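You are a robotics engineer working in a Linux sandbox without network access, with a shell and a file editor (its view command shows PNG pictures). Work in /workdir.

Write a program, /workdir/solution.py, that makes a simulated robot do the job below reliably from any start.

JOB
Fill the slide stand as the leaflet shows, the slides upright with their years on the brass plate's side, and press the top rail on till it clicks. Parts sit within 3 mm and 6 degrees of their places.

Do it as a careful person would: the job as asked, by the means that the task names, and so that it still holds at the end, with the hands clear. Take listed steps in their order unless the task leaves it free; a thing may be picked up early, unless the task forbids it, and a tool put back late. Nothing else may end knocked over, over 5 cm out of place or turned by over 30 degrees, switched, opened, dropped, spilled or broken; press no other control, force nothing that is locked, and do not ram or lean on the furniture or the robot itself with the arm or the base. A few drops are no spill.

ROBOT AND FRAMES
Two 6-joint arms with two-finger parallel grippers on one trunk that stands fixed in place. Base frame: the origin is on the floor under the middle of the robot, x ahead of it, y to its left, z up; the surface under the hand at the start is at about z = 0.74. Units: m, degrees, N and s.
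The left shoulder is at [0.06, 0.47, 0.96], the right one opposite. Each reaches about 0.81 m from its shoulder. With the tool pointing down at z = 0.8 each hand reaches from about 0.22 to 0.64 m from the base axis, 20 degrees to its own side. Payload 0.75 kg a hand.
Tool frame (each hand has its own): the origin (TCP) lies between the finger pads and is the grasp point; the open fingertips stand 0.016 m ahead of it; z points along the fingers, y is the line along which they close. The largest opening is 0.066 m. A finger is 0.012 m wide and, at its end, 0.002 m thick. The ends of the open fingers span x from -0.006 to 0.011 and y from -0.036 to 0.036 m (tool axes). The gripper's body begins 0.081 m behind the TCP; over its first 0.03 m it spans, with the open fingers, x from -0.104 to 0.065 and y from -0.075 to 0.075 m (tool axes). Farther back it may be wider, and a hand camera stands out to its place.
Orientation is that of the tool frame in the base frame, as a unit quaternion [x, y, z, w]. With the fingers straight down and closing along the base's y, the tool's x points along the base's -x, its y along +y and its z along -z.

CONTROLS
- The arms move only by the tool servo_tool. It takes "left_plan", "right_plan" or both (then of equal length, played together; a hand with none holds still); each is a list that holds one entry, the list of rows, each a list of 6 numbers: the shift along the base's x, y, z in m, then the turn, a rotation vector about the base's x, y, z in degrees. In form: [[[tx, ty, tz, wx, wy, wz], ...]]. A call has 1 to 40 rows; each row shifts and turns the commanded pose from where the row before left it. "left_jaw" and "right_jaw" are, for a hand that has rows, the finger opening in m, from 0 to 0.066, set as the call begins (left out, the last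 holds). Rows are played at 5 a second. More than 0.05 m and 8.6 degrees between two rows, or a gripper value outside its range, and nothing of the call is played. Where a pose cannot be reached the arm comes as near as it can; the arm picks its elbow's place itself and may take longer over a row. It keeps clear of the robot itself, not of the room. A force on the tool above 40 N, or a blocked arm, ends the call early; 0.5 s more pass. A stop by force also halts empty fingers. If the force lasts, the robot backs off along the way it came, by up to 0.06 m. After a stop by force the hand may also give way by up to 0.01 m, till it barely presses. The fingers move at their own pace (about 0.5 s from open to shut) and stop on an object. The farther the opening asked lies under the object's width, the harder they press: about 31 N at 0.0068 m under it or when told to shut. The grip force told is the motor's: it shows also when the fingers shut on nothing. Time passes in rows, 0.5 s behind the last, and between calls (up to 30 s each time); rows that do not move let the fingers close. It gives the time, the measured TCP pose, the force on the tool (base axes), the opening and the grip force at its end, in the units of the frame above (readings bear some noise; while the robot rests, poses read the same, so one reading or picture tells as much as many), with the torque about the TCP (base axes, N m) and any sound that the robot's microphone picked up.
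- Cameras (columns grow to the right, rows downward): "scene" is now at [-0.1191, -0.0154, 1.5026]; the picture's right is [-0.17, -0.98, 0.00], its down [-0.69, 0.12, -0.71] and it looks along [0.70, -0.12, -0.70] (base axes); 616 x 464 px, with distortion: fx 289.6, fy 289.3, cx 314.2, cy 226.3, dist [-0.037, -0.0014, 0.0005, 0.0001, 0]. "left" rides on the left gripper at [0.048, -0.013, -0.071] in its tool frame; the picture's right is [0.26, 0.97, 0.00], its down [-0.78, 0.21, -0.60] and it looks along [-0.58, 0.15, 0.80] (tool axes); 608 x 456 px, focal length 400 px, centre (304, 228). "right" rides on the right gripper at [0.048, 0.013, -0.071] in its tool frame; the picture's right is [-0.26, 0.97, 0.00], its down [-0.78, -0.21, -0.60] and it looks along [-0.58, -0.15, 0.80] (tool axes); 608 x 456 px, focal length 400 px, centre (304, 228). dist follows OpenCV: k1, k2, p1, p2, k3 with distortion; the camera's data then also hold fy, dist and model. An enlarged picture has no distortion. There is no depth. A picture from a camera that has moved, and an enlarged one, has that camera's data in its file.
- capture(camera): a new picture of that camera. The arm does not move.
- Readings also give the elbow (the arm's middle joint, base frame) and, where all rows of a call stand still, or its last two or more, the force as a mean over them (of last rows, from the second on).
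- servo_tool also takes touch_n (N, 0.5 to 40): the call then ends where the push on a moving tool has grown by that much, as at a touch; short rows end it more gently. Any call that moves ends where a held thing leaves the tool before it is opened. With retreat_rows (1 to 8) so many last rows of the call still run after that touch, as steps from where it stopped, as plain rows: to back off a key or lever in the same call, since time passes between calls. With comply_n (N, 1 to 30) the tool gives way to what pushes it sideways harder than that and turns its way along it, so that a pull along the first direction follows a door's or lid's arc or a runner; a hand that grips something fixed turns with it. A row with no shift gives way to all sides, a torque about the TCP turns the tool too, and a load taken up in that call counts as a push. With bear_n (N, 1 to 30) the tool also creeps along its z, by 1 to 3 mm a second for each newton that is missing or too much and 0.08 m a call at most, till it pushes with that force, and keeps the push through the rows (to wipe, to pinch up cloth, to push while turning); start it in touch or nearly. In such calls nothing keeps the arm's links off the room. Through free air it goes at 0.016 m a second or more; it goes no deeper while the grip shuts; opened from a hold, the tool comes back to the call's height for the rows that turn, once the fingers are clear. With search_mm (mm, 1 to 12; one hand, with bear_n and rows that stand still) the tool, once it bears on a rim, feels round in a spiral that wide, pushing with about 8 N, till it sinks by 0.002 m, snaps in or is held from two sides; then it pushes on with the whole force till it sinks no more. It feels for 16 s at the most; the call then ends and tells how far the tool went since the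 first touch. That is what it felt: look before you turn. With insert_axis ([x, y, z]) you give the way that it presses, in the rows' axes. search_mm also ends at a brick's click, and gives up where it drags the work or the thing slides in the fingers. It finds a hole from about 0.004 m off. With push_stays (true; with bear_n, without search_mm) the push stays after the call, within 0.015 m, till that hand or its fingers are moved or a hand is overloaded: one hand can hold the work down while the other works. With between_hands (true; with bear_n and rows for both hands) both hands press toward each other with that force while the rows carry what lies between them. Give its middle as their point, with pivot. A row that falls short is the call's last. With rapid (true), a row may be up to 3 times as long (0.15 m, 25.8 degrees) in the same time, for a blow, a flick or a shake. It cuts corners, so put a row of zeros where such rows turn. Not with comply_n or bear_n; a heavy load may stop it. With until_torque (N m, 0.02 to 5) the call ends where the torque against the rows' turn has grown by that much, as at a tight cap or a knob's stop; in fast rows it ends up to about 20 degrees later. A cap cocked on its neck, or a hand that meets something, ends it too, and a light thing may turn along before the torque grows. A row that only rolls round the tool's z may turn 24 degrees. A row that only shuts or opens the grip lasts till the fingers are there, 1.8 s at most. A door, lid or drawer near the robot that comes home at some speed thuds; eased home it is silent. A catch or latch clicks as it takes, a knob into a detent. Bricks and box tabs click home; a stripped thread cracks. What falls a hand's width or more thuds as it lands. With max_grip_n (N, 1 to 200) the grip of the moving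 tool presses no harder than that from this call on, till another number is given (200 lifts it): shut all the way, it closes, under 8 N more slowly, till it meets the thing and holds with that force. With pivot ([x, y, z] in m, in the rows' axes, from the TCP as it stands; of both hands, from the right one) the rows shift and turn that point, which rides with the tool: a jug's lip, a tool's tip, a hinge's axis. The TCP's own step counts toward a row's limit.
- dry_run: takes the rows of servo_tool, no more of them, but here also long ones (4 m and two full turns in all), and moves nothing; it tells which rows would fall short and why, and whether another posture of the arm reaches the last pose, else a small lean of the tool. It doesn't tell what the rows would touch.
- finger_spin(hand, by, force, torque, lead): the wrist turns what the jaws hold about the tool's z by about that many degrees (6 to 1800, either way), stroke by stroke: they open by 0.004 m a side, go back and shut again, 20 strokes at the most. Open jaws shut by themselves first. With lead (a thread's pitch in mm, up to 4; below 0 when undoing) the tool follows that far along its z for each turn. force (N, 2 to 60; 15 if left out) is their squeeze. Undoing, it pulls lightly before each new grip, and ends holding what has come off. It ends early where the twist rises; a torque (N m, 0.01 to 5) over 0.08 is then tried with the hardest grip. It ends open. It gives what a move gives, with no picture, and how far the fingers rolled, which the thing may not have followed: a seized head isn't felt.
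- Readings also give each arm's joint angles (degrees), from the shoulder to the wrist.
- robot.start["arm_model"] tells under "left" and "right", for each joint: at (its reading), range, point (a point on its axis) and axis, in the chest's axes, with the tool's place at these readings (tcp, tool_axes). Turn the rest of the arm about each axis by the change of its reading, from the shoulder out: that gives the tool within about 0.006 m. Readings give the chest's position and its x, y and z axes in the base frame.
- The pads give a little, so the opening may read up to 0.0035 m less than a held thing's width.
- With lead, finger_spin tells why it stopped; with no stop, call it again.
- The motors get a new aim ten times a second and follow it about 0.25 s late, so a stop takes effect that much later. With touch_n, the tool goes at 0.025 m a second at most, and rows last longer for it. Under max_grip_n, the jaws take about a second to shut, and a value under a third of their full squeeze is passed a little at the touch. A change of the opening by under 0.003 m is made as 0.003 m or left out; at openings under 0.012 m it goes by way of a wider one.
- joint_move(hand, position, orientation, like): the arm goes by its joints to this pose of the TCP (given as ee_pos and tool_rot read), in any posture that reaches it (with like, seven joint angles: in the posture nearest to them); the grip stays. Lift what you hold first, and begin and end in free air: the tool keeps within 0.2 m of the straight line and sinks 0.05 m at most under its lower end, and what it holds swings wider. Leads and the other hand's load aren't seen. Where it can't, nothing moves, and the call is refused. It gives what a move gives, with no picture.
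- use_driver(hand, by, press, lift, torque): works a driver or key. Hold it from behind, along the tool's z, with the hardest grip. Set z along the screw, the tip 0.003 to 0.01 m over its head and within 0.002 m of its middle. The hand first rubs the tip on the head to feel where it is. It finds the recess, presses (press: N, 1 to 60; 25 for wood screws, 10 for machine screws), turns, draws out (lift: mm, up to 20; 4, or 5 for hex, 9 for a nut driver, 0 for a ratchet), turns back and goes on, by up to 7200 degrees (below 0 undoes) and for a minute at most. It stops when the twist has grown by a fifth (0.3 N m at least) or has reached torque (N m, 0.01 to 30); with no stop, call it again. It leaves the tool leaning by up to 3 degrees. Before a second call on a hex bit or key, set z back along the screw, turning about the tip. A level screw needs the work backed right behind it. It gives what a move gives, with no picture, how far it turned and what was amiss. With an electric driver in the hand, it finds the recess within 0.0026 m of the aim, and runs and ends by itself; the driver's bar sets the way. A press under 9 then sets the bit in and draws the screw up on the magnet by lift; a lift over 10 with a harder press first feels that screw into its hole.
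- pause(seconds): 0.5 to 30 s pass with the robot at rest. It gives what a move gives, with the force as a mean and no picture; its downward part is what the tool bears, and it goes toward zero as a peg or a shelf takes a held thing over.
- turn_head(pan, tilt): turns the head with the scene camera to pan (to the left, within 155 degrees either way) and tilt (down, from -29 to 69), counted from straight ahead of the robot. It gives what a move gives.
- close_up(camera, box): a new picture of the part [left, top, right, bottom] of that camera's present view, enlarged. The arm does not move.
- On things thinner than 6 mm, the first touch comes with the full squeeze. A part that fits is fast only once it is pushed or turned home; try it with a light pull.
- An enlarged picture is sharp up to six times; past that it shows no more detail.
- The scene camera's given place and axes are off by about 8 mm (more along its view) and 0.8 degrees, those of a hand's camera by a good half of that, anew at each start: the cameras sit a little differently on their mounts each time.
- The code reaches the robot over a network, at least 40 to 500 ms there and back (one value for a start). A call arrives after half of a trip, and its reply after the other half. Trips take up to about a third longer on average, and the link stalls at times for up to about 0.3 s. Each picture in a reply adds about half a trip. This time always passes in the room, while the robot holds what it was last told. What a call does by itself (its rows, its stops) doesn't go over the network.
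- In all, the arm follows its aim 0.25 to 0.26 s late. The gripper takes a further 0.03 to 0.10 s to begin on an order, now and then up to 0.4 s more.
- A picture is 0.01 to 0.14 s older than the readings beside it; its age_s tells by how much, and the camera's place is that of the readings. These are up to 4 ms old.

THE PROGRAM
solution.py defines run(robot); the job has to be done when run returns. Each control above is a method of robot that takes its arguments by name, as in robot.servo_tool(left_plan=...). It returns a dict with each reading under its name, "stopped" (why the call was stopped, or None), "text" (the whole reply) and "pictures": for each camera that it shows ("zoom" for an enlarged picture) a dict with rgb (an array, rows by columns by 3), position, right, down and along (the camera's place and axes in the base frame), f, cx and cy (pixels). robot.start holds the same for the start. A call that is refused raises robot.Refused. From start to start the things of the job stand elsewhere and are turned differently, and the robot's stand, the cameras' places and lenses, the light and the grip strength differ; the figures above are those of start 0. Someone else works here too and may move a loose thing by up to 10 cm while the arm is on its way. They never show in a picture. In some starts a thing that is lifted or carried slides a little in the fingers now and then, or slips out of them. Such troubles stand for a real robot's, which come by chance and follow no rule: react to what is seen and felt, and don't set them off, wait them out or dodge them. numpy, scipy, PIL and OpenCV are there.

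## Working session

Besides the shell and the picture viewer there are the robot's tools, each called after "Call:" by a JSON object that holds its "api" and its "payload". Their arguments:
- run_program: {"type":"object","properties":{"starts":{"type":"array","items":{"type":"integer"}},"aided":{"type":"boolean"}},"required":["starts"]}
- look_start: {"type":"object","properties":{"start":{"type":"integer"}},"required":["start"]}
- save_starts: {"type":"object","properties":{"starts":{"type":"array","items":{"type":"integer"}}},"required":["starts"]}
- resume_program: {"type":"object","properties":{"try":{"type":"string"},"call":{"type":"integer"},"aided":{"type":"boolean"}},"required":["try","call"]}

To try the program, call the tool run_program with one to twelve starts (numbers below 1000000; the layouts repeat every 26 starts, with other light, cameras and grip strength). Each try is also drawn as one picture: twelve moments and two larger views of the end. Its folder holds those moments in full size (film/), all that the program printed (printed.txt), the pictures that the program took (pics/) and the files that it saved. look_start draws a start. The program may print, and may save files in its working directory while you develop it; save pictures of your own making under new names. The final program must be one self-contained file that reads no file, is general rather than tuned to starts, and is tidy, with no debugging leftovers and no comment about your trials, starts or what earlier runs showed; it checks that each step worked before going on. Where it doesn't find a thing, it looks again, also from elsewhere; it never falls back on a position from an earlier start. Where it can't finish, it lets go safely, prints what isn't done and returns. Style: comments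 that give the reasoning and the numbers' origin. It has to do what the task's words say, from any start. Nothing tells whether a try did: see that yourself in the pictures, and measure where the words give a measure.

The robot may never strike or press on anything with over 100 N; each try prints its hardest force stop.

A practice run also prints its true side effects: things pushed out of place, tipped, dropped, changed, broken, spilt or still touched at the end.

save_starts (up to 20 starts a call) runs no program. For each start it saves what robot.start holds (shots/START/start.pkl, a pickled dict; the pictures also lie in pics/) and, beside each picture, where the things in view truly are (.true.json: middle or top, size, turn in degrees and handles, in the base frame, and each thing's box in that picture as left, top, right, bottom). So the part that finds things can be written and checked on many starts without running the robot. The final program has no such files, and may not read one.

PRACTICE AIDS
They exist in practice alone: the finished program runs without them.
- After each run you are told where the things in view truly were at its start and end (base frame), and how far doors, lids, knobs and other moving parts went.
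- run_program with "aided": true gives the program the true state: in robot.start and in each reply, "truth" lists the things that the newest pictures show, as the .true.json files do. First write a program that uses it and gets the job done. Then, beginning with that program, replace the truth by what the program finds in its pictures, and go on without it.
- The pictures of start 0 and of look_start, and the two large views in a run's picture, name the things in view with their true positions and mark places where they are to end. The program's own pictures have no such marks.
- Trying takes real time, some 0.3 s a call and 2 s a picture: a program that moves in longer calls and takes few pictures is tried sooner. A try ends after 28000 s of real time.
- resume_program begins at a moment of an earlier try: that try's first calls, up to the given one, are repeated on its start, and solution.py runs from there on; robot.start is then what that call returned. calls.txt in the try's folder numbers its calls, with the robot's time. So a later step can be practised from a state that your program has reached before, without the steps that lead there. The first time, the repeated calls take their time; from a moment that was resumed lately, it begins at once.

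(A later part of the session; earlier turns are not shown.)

```bash
cd /workdir; cat src/c_arm.py src/d_plan.py
```

```text
# --------------------------------------------------------------------------------------
# The arms
# --------------------------------------------------------------------------------------
SHOULDER = {"left": np.array([0.06, 0.47, 0.96]), "right": np.array([0.06, -0.47, 0.96])}
UPPER_ARM, FOREARM, HAND = 0.3058, 0.3, 0.2     # from the arm model in robot.start
UPPER_ARM_BEND = 11.2                           # degrees; the elbow stands ahead of the upper arm
STRETCH = 0.6                                   # shoulder to wrist, with the arm all but straight
# The joints' ranges; the wrist stays 15 degrees bent, as it would flip over when straight.
LIMITS = np.array([[-170, -90, 0, -100, 15, -175], [170, 70, 160, 100, 126, 175]])
STIFFNESS = np.array([150, 280, 250, 50, 150, 10])      # N m per radian, from pushes against a stop
OPEN = 0.066
CLEAR = 0.965       # TCP height at which a hanging slide passes the posts (0.872) with 4 cm to spare


class Trouble(Exception):
    """A step did not work out; the text says how."""


class Dropped(Trouble):
    def __init__(self, thing):
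        super().__init__(f"the {thing.name} slipped out of the fingers")
        self.thing = thing


def posture(side, T):
    """Shoulder-to-wrist distance and the six joint angles (elbow up) for tool poses."""
    wrist = T[..., :3, 3] - HAND * T[..., :3, 2] - SHOULDER[side]
    stretch, (x, y, z) = norm(wrist, axis=-1), np.moveaxis(wrist, -1, 0)
    waist, slope = np.arctan2(y, x), np.arctan2(np.hypot(x, y), z)
    upper, fore = (np.arccos(np.clip((a * a + stretch ** 2 - b * b) / (2 * a * stretch), -1, 1))
                   for a, b in ((UPPER_ARM, FOREARM), (FOREARM, UPPER_ARM)))
    shoulder, pitch = slope - upper - np.radians(UPPER_ARM_BEND), slope + fore
    along = np.stack([np.cos(waist) * np.sin(pitch), np.sin(waist) * np.sin(pitch), np.cos(pitch)], -1)
    across = np.stack([-np.sin(waist), np.cos(waist), 0 * waist], -1)
    M = np.stack([np.cross(across, along), across, along], -2) @ T[..., :3, :3]     # tool in forearm axes
    return stretch, np.degrees([waist, shoulder, pitch - shoulder, np.arctan2(M[..., 1, 2], M[..., 0, 2]),
                                np.arccos(np.clip(M[..., 2, 2], -1, 1)), np.arctan2(M[..., 2, 1], -M[..., 2, 0])])


def tool_pose(side, q):
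    """The tool pose for six joint angles."""
    return (shift(*SHOULDER[side]) @ turn("z", q[0]) @ turn("y", q[1] + UPPER_ARM_BEND) @ shift(z=UPPER_ARM)
            @ turn("y", q[2] - UPPER_ARM_BEND) @ shift(z=FOREARM)
            @ turn("z", q[3]) @ turn("y", q[4]) @ turn("z", q[5]) @ shift(z=HAND))


def slack(side, T):
    """How far (m) a pose is inside the arm's range; a degree counts as 3 mm. The straighter the
    wrist, the farther its two rolling joints must go to turn the tool by a degree."""
    stretch, q = posture(side, T)
    degrees = np.minimum(q.T - LIMITS[0], LIMITS[1] - q.T).T
    degrees[[3, 5]] *= np.sin(np.radians(q[4]))
    return np.minimum(STRETCH - stretch, 0.003 * degrees.min(0))


def joints(side, T):
    """The joint angles for T, or for a pose near it that is within the arm's range."""
    wrist = T[:3, 3] - HAND * T[:3, 2] - SHOULDER[side]
    excess = max(1 - np.sqrt((STRETCH - 0.008) ** 2 - wrist[2] ** 2) / norm(wrist[:2]), 0)
    return np.clip(posture(side, shift(*-excess * wrist[:2]) @ T)[1], LIMITS[0] + 2, LIMITS[1] - 2)


def route(side, A, B, step, degrees=7.5):
    """Poses along the straight way from A to B; the wrist rolls the way round that is open."""
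    axis = np.cross(A[:3, 2], B[:3, 2])
    tilt = axis * np.arctan2(norm(axis), A[:3, 2] @ B[:3, 2]) / max(norm(axis), 1e-9)
    roll = yaw_of(inv(nudge(A, np.r_[0, 0, 0, tilt])) @ B)
    roll += 360 * round((posture(side, B)[1][5] - posture(side, A)[1][5] - roll) / 360)
    d = np.r_[B[:3, 3] - A[:3, 3], tilt]
    n = int(np.ceil(max(norm(d[:3]) / step, np.hypot(np.degrees(norm(tilt)), roll) / degrees, 0.1)))
    return [nudge(A, d * s) @ turn("z", roll * s) for s in np.arange(1, n + 1) / n]


def at_height(T, z):
    return shift(z=z - T[2, 3]) @ T


def swing(side, A, B):
    """Poses from A to B by even steps of the joints, which unlike the straight way never leave
    the arm's range. None is lower than both ends."""
    a, b, d = joints(side, A), joints(side, B), gap(B, A)
    n = int(max(norm(d[:3]) / 0.038, np.degrees(norm(d[3:])) / 7.5, np.abs(b - a).max() / 8)) + 1
    poses = [tool_pose(side, q) for q in np.linspace(a, b, n + 1)[1:]]
    return [at_height(T, max(T[2, 3], min(A[2, 3], B[2, 3]))) for T in poses]


class Link:
    """The robot and its newest readings."""

    def __init__(self, robot):
        self.robot, self.now, self.clicks = robot, robot.start, 0

    def call(self, control, **arguments):
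        reply = getattr(self.robot, control)(**arguments)
        if "left_ee_pos" in reply:
            self.now = reply
        self.clicks += bool(re.search("heard:.*(snap|click)", reply["text"]))
        return reply


class Arm:
    """One arm. Three poses of its tool are kept apart: the commanded one, the one the motors
    read (joint friction lies between the two), and the true one, which only the camera shows.
    All targets given to the methods are true poses."""

    def __init__(self, link, side):
        self.link, self.side = link, side
        self.sense = np.zeros(6)                            # which way each joint last moved
        self.resume()
        self.errors = []                                    # (reading, true pose less reading)
        self.load = self.held = self.span = None            # what it carries, its pose in the hand, its width
        picture = link.now["pictures"][side]
        self.mount = inv(self.read) @ camera_pose(picture)
        self.cast = colour_cast(picture["rgb"])
        self.home = pose(DOWN, (0.28, 0.44 * np.sign(SHOULDER[side][1]), 1.06))

    def reading(self, name):
        return self.link.now[f"{self.side}_{name}"]

    @property
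    def read(self):
        return pose(Rotation.from_quat(self.reading("tool_rot")).as_matrix(), self.reading("ee_pos"))

    def error(self, T):
        """True pose less reading near T, from the looks taken so far: near and recent ones
        count most. Unseen errors are taken to be zero."""
        total, weights = np.zeros(6), 1e-5
        for age, (where, error) in enumerate(reversed(self.errors)):
            d = gap(T, nudge(where, error))
            weight = 0.7 ** min(age, 6) / (0.03 + norm(d[:3]) / 0.05 + norm(d[3:]) / 0.4) ** 3
            total, weights = total + weight * error, weights + weight
        return total / weights

    @property
    def true(self):
        if self.errors and np.array_equal(self.errors[-1][0], self.read):
            return nudge(*self.errors[-1])
        return nudge(self.read, self.error(nudge(self.read, self.error(self.read))))

    def learn(self, true):
        self.errors = [e for e in self.errors if not np.array_equal(e[0], self.read)]
        self.errors.append((self.read, gap(true, self.read)))

    def to_reading(self, T):
        return nudge(T, -self.error(T))

    def slack(self, T):
        """As slack(), for true poses that lie close together."""
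        error = self.error(np.reshape(T, (-1, 4, 4))[0])
        read = np.array(T)
        read[..., :3, :3] = Rotation.from_rotvec(-error[3:]).as_matrix() @ read[..., :3, :3]
        read[..., :3, 3] -= error[:3]
        return slack(self.side, read)

    def lead(self, q):
        """The command at which the joints come to rest at q. Each stops short on the side it
        came from; the shoulder's friction and sag grow with the arm's reach. (Degrees, measured
        by stepping the joints to and fro.)"""
        reach = UPPER_ARM * np.sin(np.radians(q[1] + UPPER_ARM_BEND)) + FOREARM * np.sin(np.radians(q[1] + q[2]))
        friction = np.array([0.1, 0.15 + 1.35 * reach, 0.45, 0.18, 0.25, 0.1])
        return tool_pose(self.side, q + friction * self.sense + [0, 1.3 - 3.7 * reach, 0.15, 0, -0.9, 0])

    def play(self, readings, jaw=None, touching=False, **options):
        """Leads the tool through these poses, as they are to be read; without any it holds still.
        A stop that was not asked for is trouble."""
        rows, q = [], posture(self.side, self.aim)[1]
        for k, T in enumerate(readings):
            before, q = q, joints(self.side, T)
            self.sense = np.clip(self.sense + (q - before) / 0.1, -1, 1)
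            # A first row takes up the friction, so that all joints set off together.
            for command in [self.lead(before)] * (k == 0) + [self.lead(q)]:
                d = gap(command, self.command)
                n = int(max(norm(d[:3]) / 0.049, np.degrees(norm(d[3:])) / 8.5)) + 1
                rows += [[*(d[:3] / n).tolist(), *np.degrees(d[3:] / n).tolist()]] * n
                self.command = command
        if jaw is not None:
            options[self.side + "_jaw"] = float(jaw)
        rows = rows or [[0.0] * 6] * 3
        for first in range(0, len(rows), 40):
            reply = self.link.call("servo_tool", **{self.side + "_plan": [rows[first:first + 40]]}, **options)
            if self.load and self.reading("width") < self.span - 0.003:
                lost, self.load = self.load, None
                self.resume()
                raise Dropped(lost)
            if reply["stopped"]:
                self.resume()
                if "touch_n" in options:
                    return reply
                raise Trouble(f"the {self.side} arm was stopped: {reply['stopped']}")
            if "out of reach" in reply["text"]:     # the robot has then cut the command short
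                self.resume()
                if norm(gap(self.read, tool_pose(self.side, q)) / spread(25, 10)) > 1:
                    raise Trouble(f"the {self.side} arm fell short of its aim")
                return reply
        if touching:
            self.aim = readings[-1] if readings else self.aim
        elif readings:      # a third of each miss is noise, which must not be chased
            self.aim = self.read
            self.command = nudge(self.command, 0.7 * gap(self.lead(posture(self.side, self.aim)[1]), self.command))
        return reply

    def resume(self):
        """Takes the command to be where the tool stands."""
        self.aim = self.read
        self.command = self.lead(posture(self.side, self.aim)[1])

    def grip(self, jaw, **options):
        self.play([], jaw, **options)
        return self.reading("width")

    def carry_off(self, thing):
        self.load, self.held, self.span = thing, inv(self.true) @ thing.T, self.reading("width")

    def glide(self, *targets, step=0.035, **options):
        poses = [self.aim]
        for T in targets:
            poses += route(self.side, poses[-1], self.to_reading(T), step)
        return self.play(poses[1:], **options)

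    def move_by(self, x=0.0, y=0.0, z=0.0, step=0.01, **options):
        return self.play(route(self.side, self.aim, shift(x, y, z) @ self.aim, step), **options)

    def travel(self, *targets, **options):
        """Up to the clear height, across by way of the targets, and down to the last."""
        targets = [self.to_reading(T) for T in targets]
        above = [at_height(T, max(T[2, 3], CLEAR)) for T in (self.aim, *targets)]
        across = [T for A, B in zip(above, above[1:]) for T in swing(self.side, A, B)]
        self.play(route(self.side, self.aim, above[0], 0.035) + across
                  + route(self.side, above[-1], targets[-1], 0.035), **options)

    def relax(self):
        """Brings the command to where the tool stands, so that it neither pushes nor pulls."""
        self.aim, self.sense = self.read, np.zeros(6)
        self.play([self.aim], touching=True)

    def give(self):
        """The joints are springs: so far must the command be moved for the tool to lift with 1 N
        and to do nothing else. (A command that is merely higher also pulls sideways.)"""
        q = posture(self.side, self.read)[1]
        J = np.array([gap(tool_pose(self.side, q + e), self.read) for e in 0.1 * np.eye(6)]).T / np.radians(0.1)
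        return J @ (J[2] / STIFFNESS)

    def press(self, is_done):
        """Pushes straight down, harder and harder till is_done(), and lets up again."""
        start, give, trim = self.read, self.give(), np.zeros(6)
        for force in range(4, 37, 3):
            if is_done() or self.reading("force")[2] > 33:      # the robot stops at 40 N
                break
            self.play(route(self.side, self.aim, nudge(start, trim - force * give), 0.004), touching=True)
            trim[:2] -= gap(self.read, start)[:2]
            trace("press", force, gap(self.read, start), self.reading("force"))
        self.play(route(self.side, self.aim, at_height(start, self.read[2, 3]), 0.008), touching=True)
        return is_done()

    def park(self):
        if norm(self.read[:3, 3] - self.home[:3, 3]) > 0.04:
            try:
                self.travel(self.home)
            except Trouble:
                if self.read[2, 3] > CLEAR - 0.03:      # in free air the robot may find its own way
                    self.link.call("joint_move", hand=self.side, position=self.home[:3, 3].tolist(),
                                   orientation=Rotation.from_matrix(DOWN).as_quat().tolist())
                    self.resume()
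                raise

    def settle(self, target, within=0.001, **options):
        """Moves slowly to the target, and again while the reading is off it."""
        wanted = self.to_reading(target)
        for _ in range(3):
            self.play(route(self.side, self.aim, wanted, 0.012), **options)
            miss = gap(wanted, self.read)
            if norm(miss[:2]) < within and abs(miss[2]) < 2 * within:
                break
        return miss

    def feel_table(self):
        """Lowers the hand in small steps till a fingertip meets the table, which tells its true
        height. The force reading is mostly friction, so the sign is that the hand stays behind."""
        for _ in range(8):
            self.move_by(z=-0.004, step=0.004, touching=True)
            if self.read[2, 3] - self.aim[2, 3] > 0.004:
                tips = np.vstack([carry(self.true, part.corners) for part in finger_parts(self.reading("width"))])
                trace("felt", float(1e3 * (tips[:, 2].min() - TABLE)))
                return self.learn(shift(z=TABLE - tips[:, 2].min()) @ self.true)
        raise Trouble("the table is not felt")

    def fingers(self, tool):
        return Thing("fingers", finger_parts(self.reading("width")), tool)

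    def look(self):
        picture = self.link.call("capture", camera=self.side)["pictures"][self.side]
        view = View(picture, self.cast, self.true @ self.mount)
        view.hide(self.fingers(self.true))
        return view

    def find_mount(self):
        """The camera sits up to 12 mm off its given place; the fingers' outline shows where."""
        view = self.look()
        view.T, view.free[:] = self.mount, 1
        fingers, sigma = [self.fingers(np.eye(4))], spread([4, 4, 7], 0.25)
        fits = [fit_wide(view, fingers, [], self.mount, sigma)]
        fits += [Fit([view], fingers, [], self.mount, sigma, [0, 0, z, 0, 0, 0]).refine((30, 20, 10, 6, 3, 2))
                 for z in (-0.012, 0, 0.012)]
        fit = max(fits, key=lambda f: f.score)
        if fit.good(0.7):
            self.mount = inv(fit.motion) @ self.mount
        return fit.good(0.7)

    def locate(self, view, things, others=(), mm=7.0, degrees=3.0):
        """Fits the things in the hand camera's view and learns from that where the hand truly
        is. Returns the fit, or None if the things are not where they should be."""
        tool, sigma = self.true, spread(mm, degrees)
        fit = fit_either(view, things, others, tool, sigma, sigma)
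        if things[0].parts is RAIL:
            fit = slid_along(fit, things[0].T)
        trace("locate", view, fit)
        if not fit.good():
            return None
        self.learn(inv(fit.motion) @ tool)
        view.T = self.true @ self.mount
        return fit


# --------------------------------------------------------------------------------------
# Grips (the tool's pose in the frame of the thing), and ways across the table
# --------------------------------------------------------------------------------------
STAND_BULK = [(0.12, 0.045, BASE_TOP), (0.1, 0.011, POST_TOP + RAIL_TOP - RAIL_SKIRT)]
RAIL_BULK = [(0.1, 0.011, RAIL_TOP)]
HOLDER_BULK = [(0.072, 0.06, 0.018), (0.064, 0.037, 0.008 + SIDE)]
# The underside of the gripper's body, as the task gives it.
BODY = np.array([(x, y, -0.081) for x in np.linspace(-0.104, 0.065, 7) for y in np.linspace(-0.075, 0.075, 7)])
# The free table top: its front edge is at x = 0.19, and the leaflet stands behind x = 0.75.
ROOM = np.array([[0.2, -0.52], [0.74, 0.52]])


def slide_grip(tilt):
    """A slide is taken by its side edges, with the camera on the year's side: from there it
    sees both the slide and the posts. The grip is 29 mm deep, which leaves 21 mm to go into the
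    grooves. Tilting towards the camera's side adds reach."""
    return shift(z=0.002) @ turn("x", tilt) @ turn("z", 90) @ pose(DOWN) @ shift(-0.003, 0, -0.011)


def top_grip(x, z, spin, tilt, roll=0):
    """A grip from above with the pads' middle at (x, 0, z). At spin 0 and 180 the jaws close
    across the thing; tilt turns about the line of closing, roll turns that line out of level."""
    return (shift(x, 0, z) @ turn("x", roll) @ turn("z", spin) @ pose(DOWN) @ turn("y", tilt)
            @ shift(-0.003, 0, -0.011))


def top_grips(xs, z, spins, tilts, rolls=(0,)):
    """Grips with their drawbacks: upright ones near the middle guide a thing best."""
    return [(top_grip(x, z + abs(roll) / 3000, spin, tilt, roll), abs(x) / 0.03 + abs(tilt) / 25 + abs(roll) / 4)
            for x, spin, tilt, roll in itertools.product(xs, spins, tilts, rolls)]


TILTS = (0, -15, 15, -30, 30, -45, 45)
POST_GRIPS = top_grips(PITCH * np.array([-1.5, -0.5, 0.5, 1.5]), POST_TOP - 0.022, (0, 180), TILTS)
BARE_POST_GRIPS = top_grips(PITCH * np.array([-1.5, -0.5, 0.5, 1.5]), POST_TOP - 0.022, (0, 90, 180, 270), TILTS)
RAIL_GRIPS = top_grips((0, -0.04, 0.04, -0.08, 0.08), 0.012, (0, 180), TILTS, (0, -16, 16))
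CAPPING_GRIPS = top_grips((0, -0.015, 0.015), 0.009, (0, 180), (0, -10, 10, -20, 20, -30, 30))
CAP = shift(z=POST_TOP - RAIL_SKIRT)    # the rail's place on the stand
CAPPED_GRIPS = [(CAP @ G, cost) for G, cost in top_grips((0, -0.04, 0.04, -0.085, 0.085), 0.009, (0, 180), TILTS)]


def clearance(T, points, things):
    """How far points of the tool keep from things, for tool poses T."""
    points, least = points @ np.swapaxes(T[..., :3, :3], -1, -2) + T[..., None, :3, 3], np.inf
    for thing in things:
        local = carry(inv(thing.T), points)
        local[..., :2] = np.abs(local[..., :2])
        for box in thing.bulk:
            least = np.minimum(least, (local - box).max(-1).min(-1))
    return least


def body_clearance(T, things):
    """How far the gripper's body keeps from the table and from things."""
    return np.minimum((T[..., 2, :3] @ BODY.T).min(-1) + T[..., 2, 3] - TABLE, clearance(T, BODY, things))


def hand_clearance(T, other):
    """The gap between two hands, each taken as a ball round its fingers and one round its body."""
    balls = (((0, 0, -0.02, 1), 0.045), ((-0.02, 0, -0.11, 1), 0.115))
    return np.min([norm(T @ a - other @ b, axis=-1) - r - s for a, r in balls for b, s in balls], axis=0)


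def finger_clearance(T, opening, things):
    corners = np.array([part.corners for part in finger_parts(opening)])
    points = [corners[:, :4] + s * (corners[:, 4:] - corners[:, :4]) for s in np.linspace(0, 1, 6)]
    return clearance(T, np.reshape(points, (-1, 3)), things)


class Floor:
    """All the ways in which one thing can lie on the table, in steps of 15 mm and 7.5 degrees,
    and the cheapest way to slide it to each of them."""

    def __init__(self, thing, obstacles, grips, arms):
        self.x, self.y = (p + 0.015 * np.arange(*np.round((ends - p) / 0.015)) for p, ends in zip(thing.T[:2, 3], ROOM.T))
        self.yaw = yaw_of(thing.T) + 7.5 * np.arange(48)
        self.places = np.stack(np.meshgrid(self.x, self.y, self.yaw, indexing="ij"), -1)
        room = self.room(thing, obstacles)
        in_reach = False
        for wrist in np.unique(np.round([carry(G, [0, 0, -HAND]) for G, _ in grips], 2), axis=0):
            x, y, z = self.where(wrist)
            for sx, sy, sz in (SHOULDER[arm.side] for arm in arms):
                in_reach = in_reach | ((x - sx) ** 2 + (y - sy) ** 2 < 0.585 ** 2 - (z - sz) ** 2)
        index = np.arange(room.size).reshape(room.shape)
        start = index[np.abs(self.x - thing.T[0, 3]).argmin(), np.abs(self.y - thing.T[1, 3]).argmin(), 0]
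        passable = (room > 0.001) & in_reach | (index == start)
        passable[[0, -1]] = passable[:, [0, -1]] = False
        # A step costs its length, times a toll that grows steeply near other things.
        toll, edges = 1 + (0.02 / (room.ravel() + 0.001)) ** 2, []
        for step in list(itertools.product((-1, 0, 1), repeat=3))[:13]:
            both = passable & np.roll(passable, step, (0, 1, 2))
            a, b = index[both], np.roll(index, step, (0, 1, 2))[both]
            edges.append((norm(np.multiply(step, [0.015, 0.015, 0.011])) * (toll[a] + toll[b]) / 2, a, b))
        cost, a, b = map(np.concatenate, zip(*edges))
        graph = coo_matrix((cost, (a, b)), shape=(index.size,) * 2)
        self.cost, self.previous = dijkstra(graph, False, start, return_predecessors=True)

    def where(self, point):
        """x, y and z of a point of the thing, as arrays that broadcast over all places."""
        x, y, z = (on_table(0, 0, self.yaw)[:, :3] @ [*point, 1]).T
        return self.x[:, None, None] + x, self.y[:, None] + y, z

    def room(self, thing, obstacles, pixel=0.002):
        """Per place, the gap between the thing's rim and the obstacles or the table's rim."""
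        free = np.zeros(((ROOM[1] - ROOM[0]) / pixel).astype(int)[::-1], np.uint8)
        free[1:-1, 1:-1] = 1
        for other in obstacles:
            corners = carry(other.T, np.array([(1, 1, 0), (1, -1, 0), (-1, -1, 0), (-1, 1, 0)]) * other.bulk[0])
            cv2.fillConvexPoly(free, ((corners[:, :2] - ROOM[0]) / pixel).round().astype(np.int32), 0)
        distance = cv2.distanceTransform(free, cv2.DIST_L2, 5).T * pixel
        (a, b, _), room = thing.bulk[0], np.inf
        for x, y in itertools.product(np.linspace(-a, a, 17), np.linspace(-b, b, 2 + int(b / 0.009))):
            if abs(x) == a or abs(y) == b:
                cells = zip(self.where((x, y, 0)), ROOM[0], distance.shape)
                room = np.minimum(room, distance[tuple(((p - low) / pixel).round().astype(int).clip(0, n - 1) for p, low, n in cells)])
        return room

    def way(self, penalty):
        """The poses on the way to the place where cost and penalty are least, or None. The
        penalty is a function of poses; the cheapest places are asked first."""
        places = self.places.reshape(-1, 3)
        order = np.argsort(self.cost)[:np.isfinite(self.cost).sum()]
        least, nodes = np.inf, None
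        for first in range(0, len(order), 1500):
            batch = order[first:first + 1500]
            if self.cost[batch[0]] < least:
                total = self.cost[batch] + penalty(on_table(*places[batch].T))
                if total.min() < least:
                    least, nodes = total.min(), [batch[total.argmin()]]
        if nodes is None:
            return None
        while self.previous[nodes[-1]] >= 0:
            nodes.append(self.previous[nodes[-1]])
        places = places[nodes[::-1]]
        places[:, 2] = np.degrees(np.unwrap(np.radians(places[:, 2])))
        places[1:-1] = uniform_filter1d(places, 3, axis=0)[1:-1]
        return on_table(*places.T)
```

```bash
cd /workdir; cat src/e_scene.py; sed -n 1,200p src/f_job.py
```

```text
# --------------------------------------------------------------------------------------
# The survey with the head camera
# --------------------------------------------------------------------------------------
FIELD = np.array([[0.1, -0.62], [0.9, 0.62]])   # the part of the table's plane that is searched
CELL = 0.004


def lattice(xs, ys, zs):
    return np.array(list(itertools.product(xs, ys, zs)), float)


def rim(x, y, z):
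    """Points round a rectangle with half sizes x and y, 2 cm apart."""
    xs, ys = (np.linspace(-a, a, 2 + int(a / 0.01)) for a in (x, y))
    return np.vstack([lattice(xs, (-y, y), [z]), lattice((-x, x), ys, [z])])


# What is expected at points of each thing: (kind of surface, weight, points).
PATTERN = {
    "stand": [("dark wood", 1, rim(0.11, 0.035, 0.02)), ("wood", -0.5, rim(0.138, 0.063, 0.012)),
              ("black", 0.7, lattice(PITCH * np.array([-1.5, -0.5, 0.5, 1.5]), [0], (0.05, 0.085, 0.12)))],
    "holder": [("bright", 1, rim(0.066, 0.054, 0.014)), ("light wood", 0.7, rim(0.04, 0.012, 0.016)),
               ("wood", -0.8, rim(0.086, 0.074, 0.012))],
    "rail": [("black", 1.2, lattice(np.linspace(-0.094, 0.094, 17), (-0.003, 0.003), [0.012])),
             ("bare", 0.6, rim(0.116, 0.026, 0.012))],
}


def surfaces(view):
    """Per kind of surface, how much each pixel looks like it (0 to 1). The table is the
    brightest thing on it, so closing the picture's dark spots leaves the light that falls there."""
    span = int(0.17 * view.f)
    shade = cv2.morphologyEx(view.light, cv2.MORPH_CLOSE, np.ones((span, span))) - view.light
    red, blue = np.moveaxis(view.hue, 2, 0)
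    wood = np.clip((red - blue - 0.1) / 0.25, 0, 1) * (blue < 0.05)
    reddish = np.clip((red + 0.4 * blue - 0.12) / 0.12, 0, 1)
    black = np.clip((shade - 0.35) / 0.5, 0, 1) * np.clip((0.35 - norm(view.hue, axis=2)) / 0.15, 0, 1)
    vivid = np.clip((norm(view.hue, axis=2) - 0.15) / 0.15, 0, 1)
    return {"wood": wood, "dark wood": wood * reddish, "light wood": wood * (1 - reddish), "black": black,
            "bright": vivid * (1 - 0.6 * wood * reddish),
            "bare": np.clip((0.6 - shade) / 0.3, 0, 1) * (1 - wood)}


def likely_places(view, pattern, count, margin=40):
    """The poses on the table at which a pattern matches best, no two within 11 cm."""
    kinds, (xs, ys) = surfaces(view), (np.arange(*ends, CELL) for ends in FIELD.T)
    layers = []
    for kind, weight, points in pattern:
        for z in np.unique(points[:, 2]):
            pixels = view.project(np.stack(np.meshgrid(xs, ys, TABLE + z, indexing="ij"), -1)[:, :, 0])
            plan = view.at(kinds[kind].astype(np.float32), pixels) * view.shows(pixels) * weight / len(points)
            layers.append((np.pad(plan, margin), points[points[:, 2] == z]))
    yaws = np.arange(0, 180, 4)
    match = np.zeros((len(yaws), len(xs), len(ys)), np.float32)
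    for total, yaw in zip(match, yaws):
        for plan, points in layers:
            for i, j in (carry(turn("z", yaw), points)[:, :2] / CELL).round().astype(int) + margin:
                total += plan[i:i + len(xs), j:j + len(ys)]
    match[:, (xs < 0.22) | (xs > 0.8)] = -9
    places = []
    for _ in range(count):
        k, i, j = np.unravel_index(match.argmax(), match.shape)
        places.append((on_table(xs[i], ys[j], yaws[k]), match[k, i, j]))
        match[:, np.hypot(xs[:, None] - xs[i], ys - ys[j]) < 0.11] = -9
    return places


def fit_on_table(view, things, yaws):
    """The best fit of things, the first of which carries the others, turned by one of the yaws."""
    frame, fits = things[0].T, []
    for yaw in yaws:
        turned = [Thing(t.name, t.parts, frame @ turn("z", yaw) @ inv(frame) @ t.T) for t in things]
        fits.append(fit_wide(view, turned, [], frame, spread([12, 12, 14], [0.9, 0.9, 7]), 24))
        if fits[-1].good(0.74, 120):
            break
    return max(fits, key=lambda fit: fit.score)


def levelling(eye, poses):
    """The head camera's pose is off by about 8 mm and 0.8 degrees. Things that it sees at these
    poses lie on the table: this motion (a turn about the camera, and a lift) puts them there."""
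    points = np.vstack([carry(T, lattice((-0.08, 0.08), (-0.04, 0.04), [0])) for T in poses])
    a, b, _ = np.linalg.lstsq(np.c_[points[:, :2], np.ones(len(points))], points[:, 2], rcond=None)[0]
    motion = shift(*eye) @ nudge(np.eye(4), np.array([0, 0, 0, -b, a, 0])) @ shift(*-eye)
    return shift(z=TABLE - carry(motion, points)[:, 2].mean()) @ motion


def grounded(eye, T):
    """Pose T moved along the line of sight, which a picture tells least well, onto the table."""
    return flattened(shift(*(T[:3, 3] - eye) * (TABLE - T[2, 3]) / (T[2, 3] - eye[2])) @ T)


def sample(view, image, thing, points, others=()):
    """The image's values at those of a thing's points that nothing hides."""
    points = carry(thing.T, points)
    rays, pixels = points - view.T[:3, 3], view.project(points)
    shown = view.shows(pixels) & (first_hit(view, [thing, *others], rays)[0] > 1 - 0.002 / norm(rays, axis=1))
    return view.at(image, pixels)[shown]


def frame_points(side):
    """Points on a slide's frame: its top edge, and a 6 mm band round the face on that side."""
    along = np.linspace(-0.022, 0.022, 9)
    return np.vstack([lattice(along, [0], [SIDE / 2]), lattice((-0.022, 0.022), [0.0015 * side], along),
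                      lattice(along, [0.0015 * side], (-0.022, 0.023))])


def colour_match(view, T, colour, others):
    """The share of the visible frame of a slide at T that has this colour (nan if it is hidden)."""
    side = np.sign(carry(inv(T), view.T[:3, 3])[1])
    hues = sample(view, view.hue, Thing(colour, SLIDE[colour], T), frame_points(side), others)
    nearest = np.argmin([norm(hues - np.float32(h), axis=1) for h in (HUE[colour], *HUE.values(), *WOOD_HUES)], axis=0)
    return np.mean(nearest == 0) if len(hues) > 5 else np.nan


def plate_side(view, stand, others):
    """+1 if the brass plate is on the stand's -y side as it should be, -1 if it is on the other,
    0 if this view cannot tell. The plate is 80 mm long and less red than the wood beside it."""
    eye = carry(inv(stand.T), view.T[:3, 3])
    side = np.sign(eye[1])
    face = lattice(np.linspace(-0.033, 0.033, 23), [0.0448 * side], (0.008, 0.011, 0.014))
    beside = np.vstack([face * [0.7, 1, 1] + [x, 0, 0] for x in (-0.075, 0.075)])
    brass, wood = (sample(view, view.hue[..., 0], stand, points, others) for points in (face, beside))
    pixels_high = 0.012 * view.f * (abs(eye[1]) - 0.0448) / norm(eye) ** 2
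    if pixels_high < 5 or min(len(brass), len(wood)) < 30:
        return 0
    contrast = np.median(wood) - np.median(brass)
    trace("plate", side, float(pixels_high), float(contrast))
    return -side if contrast > 0.08 else side if contrast < 0.04 else 0


def year_contrast(view, slide):
    """How much the brightness varies on the band of a slide where the year should stand."""
    light = sample(view, view.light, slide, lattice(np.linspace(-0.012, 0.012, 40), [-0.0015], (0.0165, 0.018, 0.0195)))
    return np.ptp(np.percentile(light, (10, 90))) if len(light) > 60 else np.nan


class Head:
    """The head camera, turned to the table."""

    def __init__(self, link):
        self.link = link
        link.call("turn_head", pan=0, tilt=50)
        self.cast = np.zeros(3)
        self.full = View(link.call("capture", camera="scene")["pictures"]["scene"], self.cast)

    def zoom(self, points):
        pixels, size = self.full.project(points), self.full.size
        half = np.clip(np.max(np.ptp(pixels, axis=0) / size), 1 / 6, 1) * size / 2
        middle = np.clip((pixels.min(0) + pixels.max(0)) / 2, half, size - half)
        box = np.r_[middle - half, middle + half].round().astype(int).tolist()
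        return self.link.call("close_up", camera="scene", box=box)["pictures"]["zoom"]

    def overview(self):
        picture = self.zoom(lattice(*ROOM.T, [TABLE]))
        self.cast = colour_cast(picture["rgb"])
        return View(picture, self.cast)

    def find(self, overview, name, parts, count=1):
        """(pose, enlarged view) for that many things of a kind: the likeliest places in the
        overview are enlarged until the model fits."""
        found, corners = [], np.vstack([part.corners for part in parts])
        for T, _ in likely_places(overview, PATTERN[name], count + 2):
            view = View(self.zoom(np.vstack([carry(shift(x, y) @ T, corners)
                                             for x in (-0.025, 0.025) for y in (-0.025, 0.025)])), self.cast)
            fit = fit_on_table(view, [Thing(name, parts, T)], (0, 90, 25, 115, 65, 155) if name == "holder" else (0, 15, -15))
            trace("survey", view, fit)
            if fit.good(0.55, 80):
                found.append((fit.motion @ fit.things[0].T, view))
            if len(found) == count:
                return found
        raise Trouble(f"the head camera does not find the {name}")


# --------------------------------------------------------------------------------------
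# The job
# --------------------------------------------------------------------------------------
# The leaflet, seen from the brass plate: 1972 (red), 1974 (yellow) and 1975 (blue) from left to
# right below, then 1979 (green), 1981 (white) and 1984 (purple) above them.
SLOT = {c: shift(PITCH * (i % 3 - 1), 0, BASE_TOP + SIDE * (i // 3 + 0.5)) for i, c in enumerate(COLOURS)}
MOUTH = {c: at_height(SLOT[c], POST_TOP + SIDE / 2) for c in COLOURS}     # about to enter its grooves
SLIDE_TILTS = (0, 10, 20, 30, 38)
NARROW = 0.042      # an opening for taking a post or the rail where there is little room
HALF_TURN = turn("z", 180)


def back_off(T, distance):
    """Tool pose T drawn back between straight up and along the fingers."""
    way = UP - T[:3, 2]
    return shift(*distance * way / norm(way)) @ T


def same_way(T, before):
    """T or T turned end for end, whichever is nearer to the pose before."""
    return T @ HALF_TURN if before is not None and T[:3, 0] @ before[:3, 0] < 0 else T


class Job:
    def __init__(self, robot):
        self.link = Link(robot)
        self.arms = [Arm(self.link, side) for side in SHOULDER]
        self.head = self.level = None
        self.stand = Thing("stand", STAND, None, STAND_BULK)
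        self.rail = Thing("rail", RAIL, None, RAIL_BULK)
        self.holders = []
        self.slides = {c: Thing(c, SLIDE[c], None) for c in COLOURS}
        self.seat = {}          # colour: holder
        self.placed = []        # colours in the stand
        self.origin = None      # where the stand was before it was first slid
        self.plate_found = self.capped = False

    # ---- what stands where -------------------------------------------------------------

    def group(self, thing):
        """A thing with all that sits in it."""
        if thing is self.stand:
            return [thing] + [self.slides[c] for c in self.placed] + [self.rail] * self.capped
        return [thing] + [self.slides[c] for c in self.seat if self.seat[c] is thing]

    def relocate(self, thing, T):
        for member in self.group(thing)[1:]:
            member.T = T @ inv(thing.T) @ member.T
        thing.T = T

    def carrier(self, thing):
        """The arm that has the thing in its hand, if any."""
        return next((arm for arm in self.arms if arm.load is thing), None)

    @property
    def rail_lies(self):
        return not self.capped and not self.carrier(self.rail)

    def obstacles(self, *but):
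        return [t for t in [self.stand, *self.holders] + [self.rail] * self.rail_lies if t not in but]

    def around(self, *but):
        """All that may be in a picture besides these things and what sits in them."""
        carried = [arm for arm in self.arms if arm.load]
        for arm in carried:
            arm.load.T = arm.true @ arm.held
        return [member for t in self.obstacles(*but) for member in self.group(t)] + [arm.load for arm in carried]

    def other(self, arm):
        return self.arms[1 - self.arms.index(arm)]

    def survey(self):
        """Finds everything on the table afresh, with the hands out of the picture."""
        for arm in sorted(self.arms, key=lambda a: a.load is not None):
            arm.park()
        if self.head is None:
            for arm in self.arms:
                arm.find_mount()
            self.head = Head(self.link)
        overview = self.head.overview()
        found = self.head.find(overview, "stand", STAND) + self.head.find(overview, "holder", HOLDER, 2)
        if self.level is None:
            self.level = levelling(overview.T[:3, 3], [T for T, _ in found])
        if self.rail_lies:
            found += self.head.find(overview, "rail", RAIL)
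        eye = carry(self.level, overview.T[:3, 3])
        poses, views = [grounded(eye, self.level @ T) for T, _ in found], [view for _, view in found]
        for view, T, (seen, _) in zip(views, poses, found):
            view.T = T @ inv(seen) @ view.T
        self.relocate(self.stand, same_way(poses[0], self.stand.T))
        if self.rail_lies:
            self.rail.T = poses[3]
        if self.holders:
            distances = [[norm(gap(holder.T, T)[:2]) for T in poses[1:3]] for holder in self.holders]
            for holder, i in zip(self.holders, linear_sum_assignment(distances)[1]):
                self.relocate(holder, same_way(poses[1 + i], holder.T))
        else:
            self.find_slides(poses[1:3], views[1:3])
        if not self.plate_found:
            self.find_plate(views[0])
        trace("surveyed", self)

    def find_slides(self, poses, views):
        """Which way round the two holders lie, and which slide stands in which seat."""
        holders, matches = [], []
        for T, view in zip(poses, views):
            holder, ways = Thing("holder", HOLDER, T, HOLDER_BULK), (T, T @ HALF_TURN)
            match = np.nan_to_num([[[colour_match(view, way @ seat, c, [holder, self.stand]) for c in COLOURS]
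                                    for seat in SEATS] for way in ways], nan=0.5)
            best = match.max(2).sum(1).argmax()
            holder.T = ways[best]
            holders.append(holder)
            matches += list(match[best])
        seats, colours = linear_sum_assignment(matches, maximize=True)
        if np.sort(np.array(matches)[seats, colours])[1] < 0.5:     # one may be hidden; it is the one left over
            raise Trouble("the six slides are not all seen in their holders")
        self.holders = holders
        for seat, colour in zip(seats, np.array(COLOURS)[colours]):
            self.seat[colour] = holders[seat // 3]
            self.slides[colour].T = holders[seat // 3].T @ SEATS[seat % 3]

    def find_plate(self, view):
        """Turns the stand's model so that its plate lies where the real one does. If the head
        sees neither long side well, the hands look."""
        side = plate_side(view, self.stand, self.around(self.stand))
        for arm in sorted(self.arms, key=lambda a: norm(SHOULDER[a.side] - self.stand.T[:3, 3])):
            if side == 0:
                eye = SHOULDER[arm.side] + [0.2, 0, 0]
                face = np.sign(carry(inv(self.stand.T), eye)[1])
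                azimuths = yaw_of(self.stand.T) + face * np.array([90, 65, 115, 45, 135])
                arm.travel(self.vantage(arm, carry(self.stand.T, [0, 0, 0.04]), azimuths, 0.33, (15, 25, 35)))
                side = plate_side(self.sight(arm, self.stand), self.stand, self.around(self.stand))
        if side == 0:
            raise Trouble("the brass plate is not seen")
        if side < 0:
            self.stand.T = self.stand.T @ HALF_TURN
        self.plate_found = True

    def sight(self, arm, thing, mm=7.0, degrees=3.0, view=None):
        """One picture that tells the arm where it is relative to the thing."""
        view = view or arm.look()
        things, others = self.group(thing), self.around(thing)
        fit = arm.locate(view, things, others, mm, degrees)
        if fit and thing is self.stand and not fit.good(0.85):
            # Had it been pushed along by one post's pitch, most of the outline would still fit.
            for x in (-PITCH, PITCH):
                moved = [Thing(t.name, t.parts, thing.T @ shift(x) @ inv(thing.T) @ t.T) for t in things]
                if Fit([view], moved, others, thing.T, spread([2, 0.5, 0.5], 0.3)).refine((3, 2)).share > fit.share + 0.1:
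                    raise Trouble("the stand is not where it was")
        if not fit:
            raise Trouble(f"the {thing.name} is not where it was")
        return view

    def vantage(self, arm, point, azimuths, distance, tilts=(0, 12, 24)):
        """A tool pose that shows the point between the open fingers, from the first of the
        azimuths and tilts that the arm can take with room to spare."""
        poses = np.array([shift(*point) @ turn("z", azimuth + 90) @ turn("x", tilt) @ turn("z", 90) @ pose(DOWN)
                          @ shift(*-distance * arm.mount[:3, 2] - arm.mount[:3, 3])
                          for azimuth in azimuths for tilt in tilts])
        room = np.min([arm.slack(poses), body_clearance(poses, self.obstacles()) - 0.02,
                       hand_clearance(poses, self.other(arm).true) - 0.02], axis=0)
        return poses[np.argmax(np.minimum(room, 0.01))]

    # ---- taking hold, and sliding things over the table --------------------------------

    def approach(self, arm, thing, target):
        """Comes to just above the target, with a look from afar and one from there."""
        self.other(arm).park()
        arm.travel(back_off(target, 0.075), jaw=OPEN)
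        self.sight(arm, thing)
        arm.settle(back_off(target, 0.034), 0.003)
        return self.sight(arm, thing, 3, 1.5)

    def seize(self, arm, thing, G, width):
        """Takes the stand or the rail from above, with the jaws as wide open as there is room for."""
        target, others = thing.T @ G, self.obstacles(thing)
        self.approach(arm, thing, target)
        if thing is self.rail:      # one plain bar does not show well how far away it is
            opening = next((w for w in (OPEN, 0.054) if finger_clearance(target, w, others) > 0.008), NARROW)
            arm.settle(shift(z=0.008) @ target, 0.002, jaw=opening)
            arm.feel_table()
            arm.glide(target, step=0.005)
        else:
            arm.settle(target, 0.002, jaw=NARROW)
        if abs(arm.grip(0) - width) > 0.004:
            raise Trouble(f"the grip on the {thing.name} failed")

    def let_go(self, arm):
        arm.load = None
        arm.grip(np.clip(arm.reading("width") + 0.012, 0.045, OPEN))
        arm.glide(back_off(arm.true, 0.055), step=0.015)

    def shove(self, thing, grips, width, penalty, is_done):
        """Slides a thing over the table, with as many fresh grips as the arms' reach calls for,
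        to where the penalty is least."""
        for _ in range(8):
            if is_done(thing.T):
                return
```

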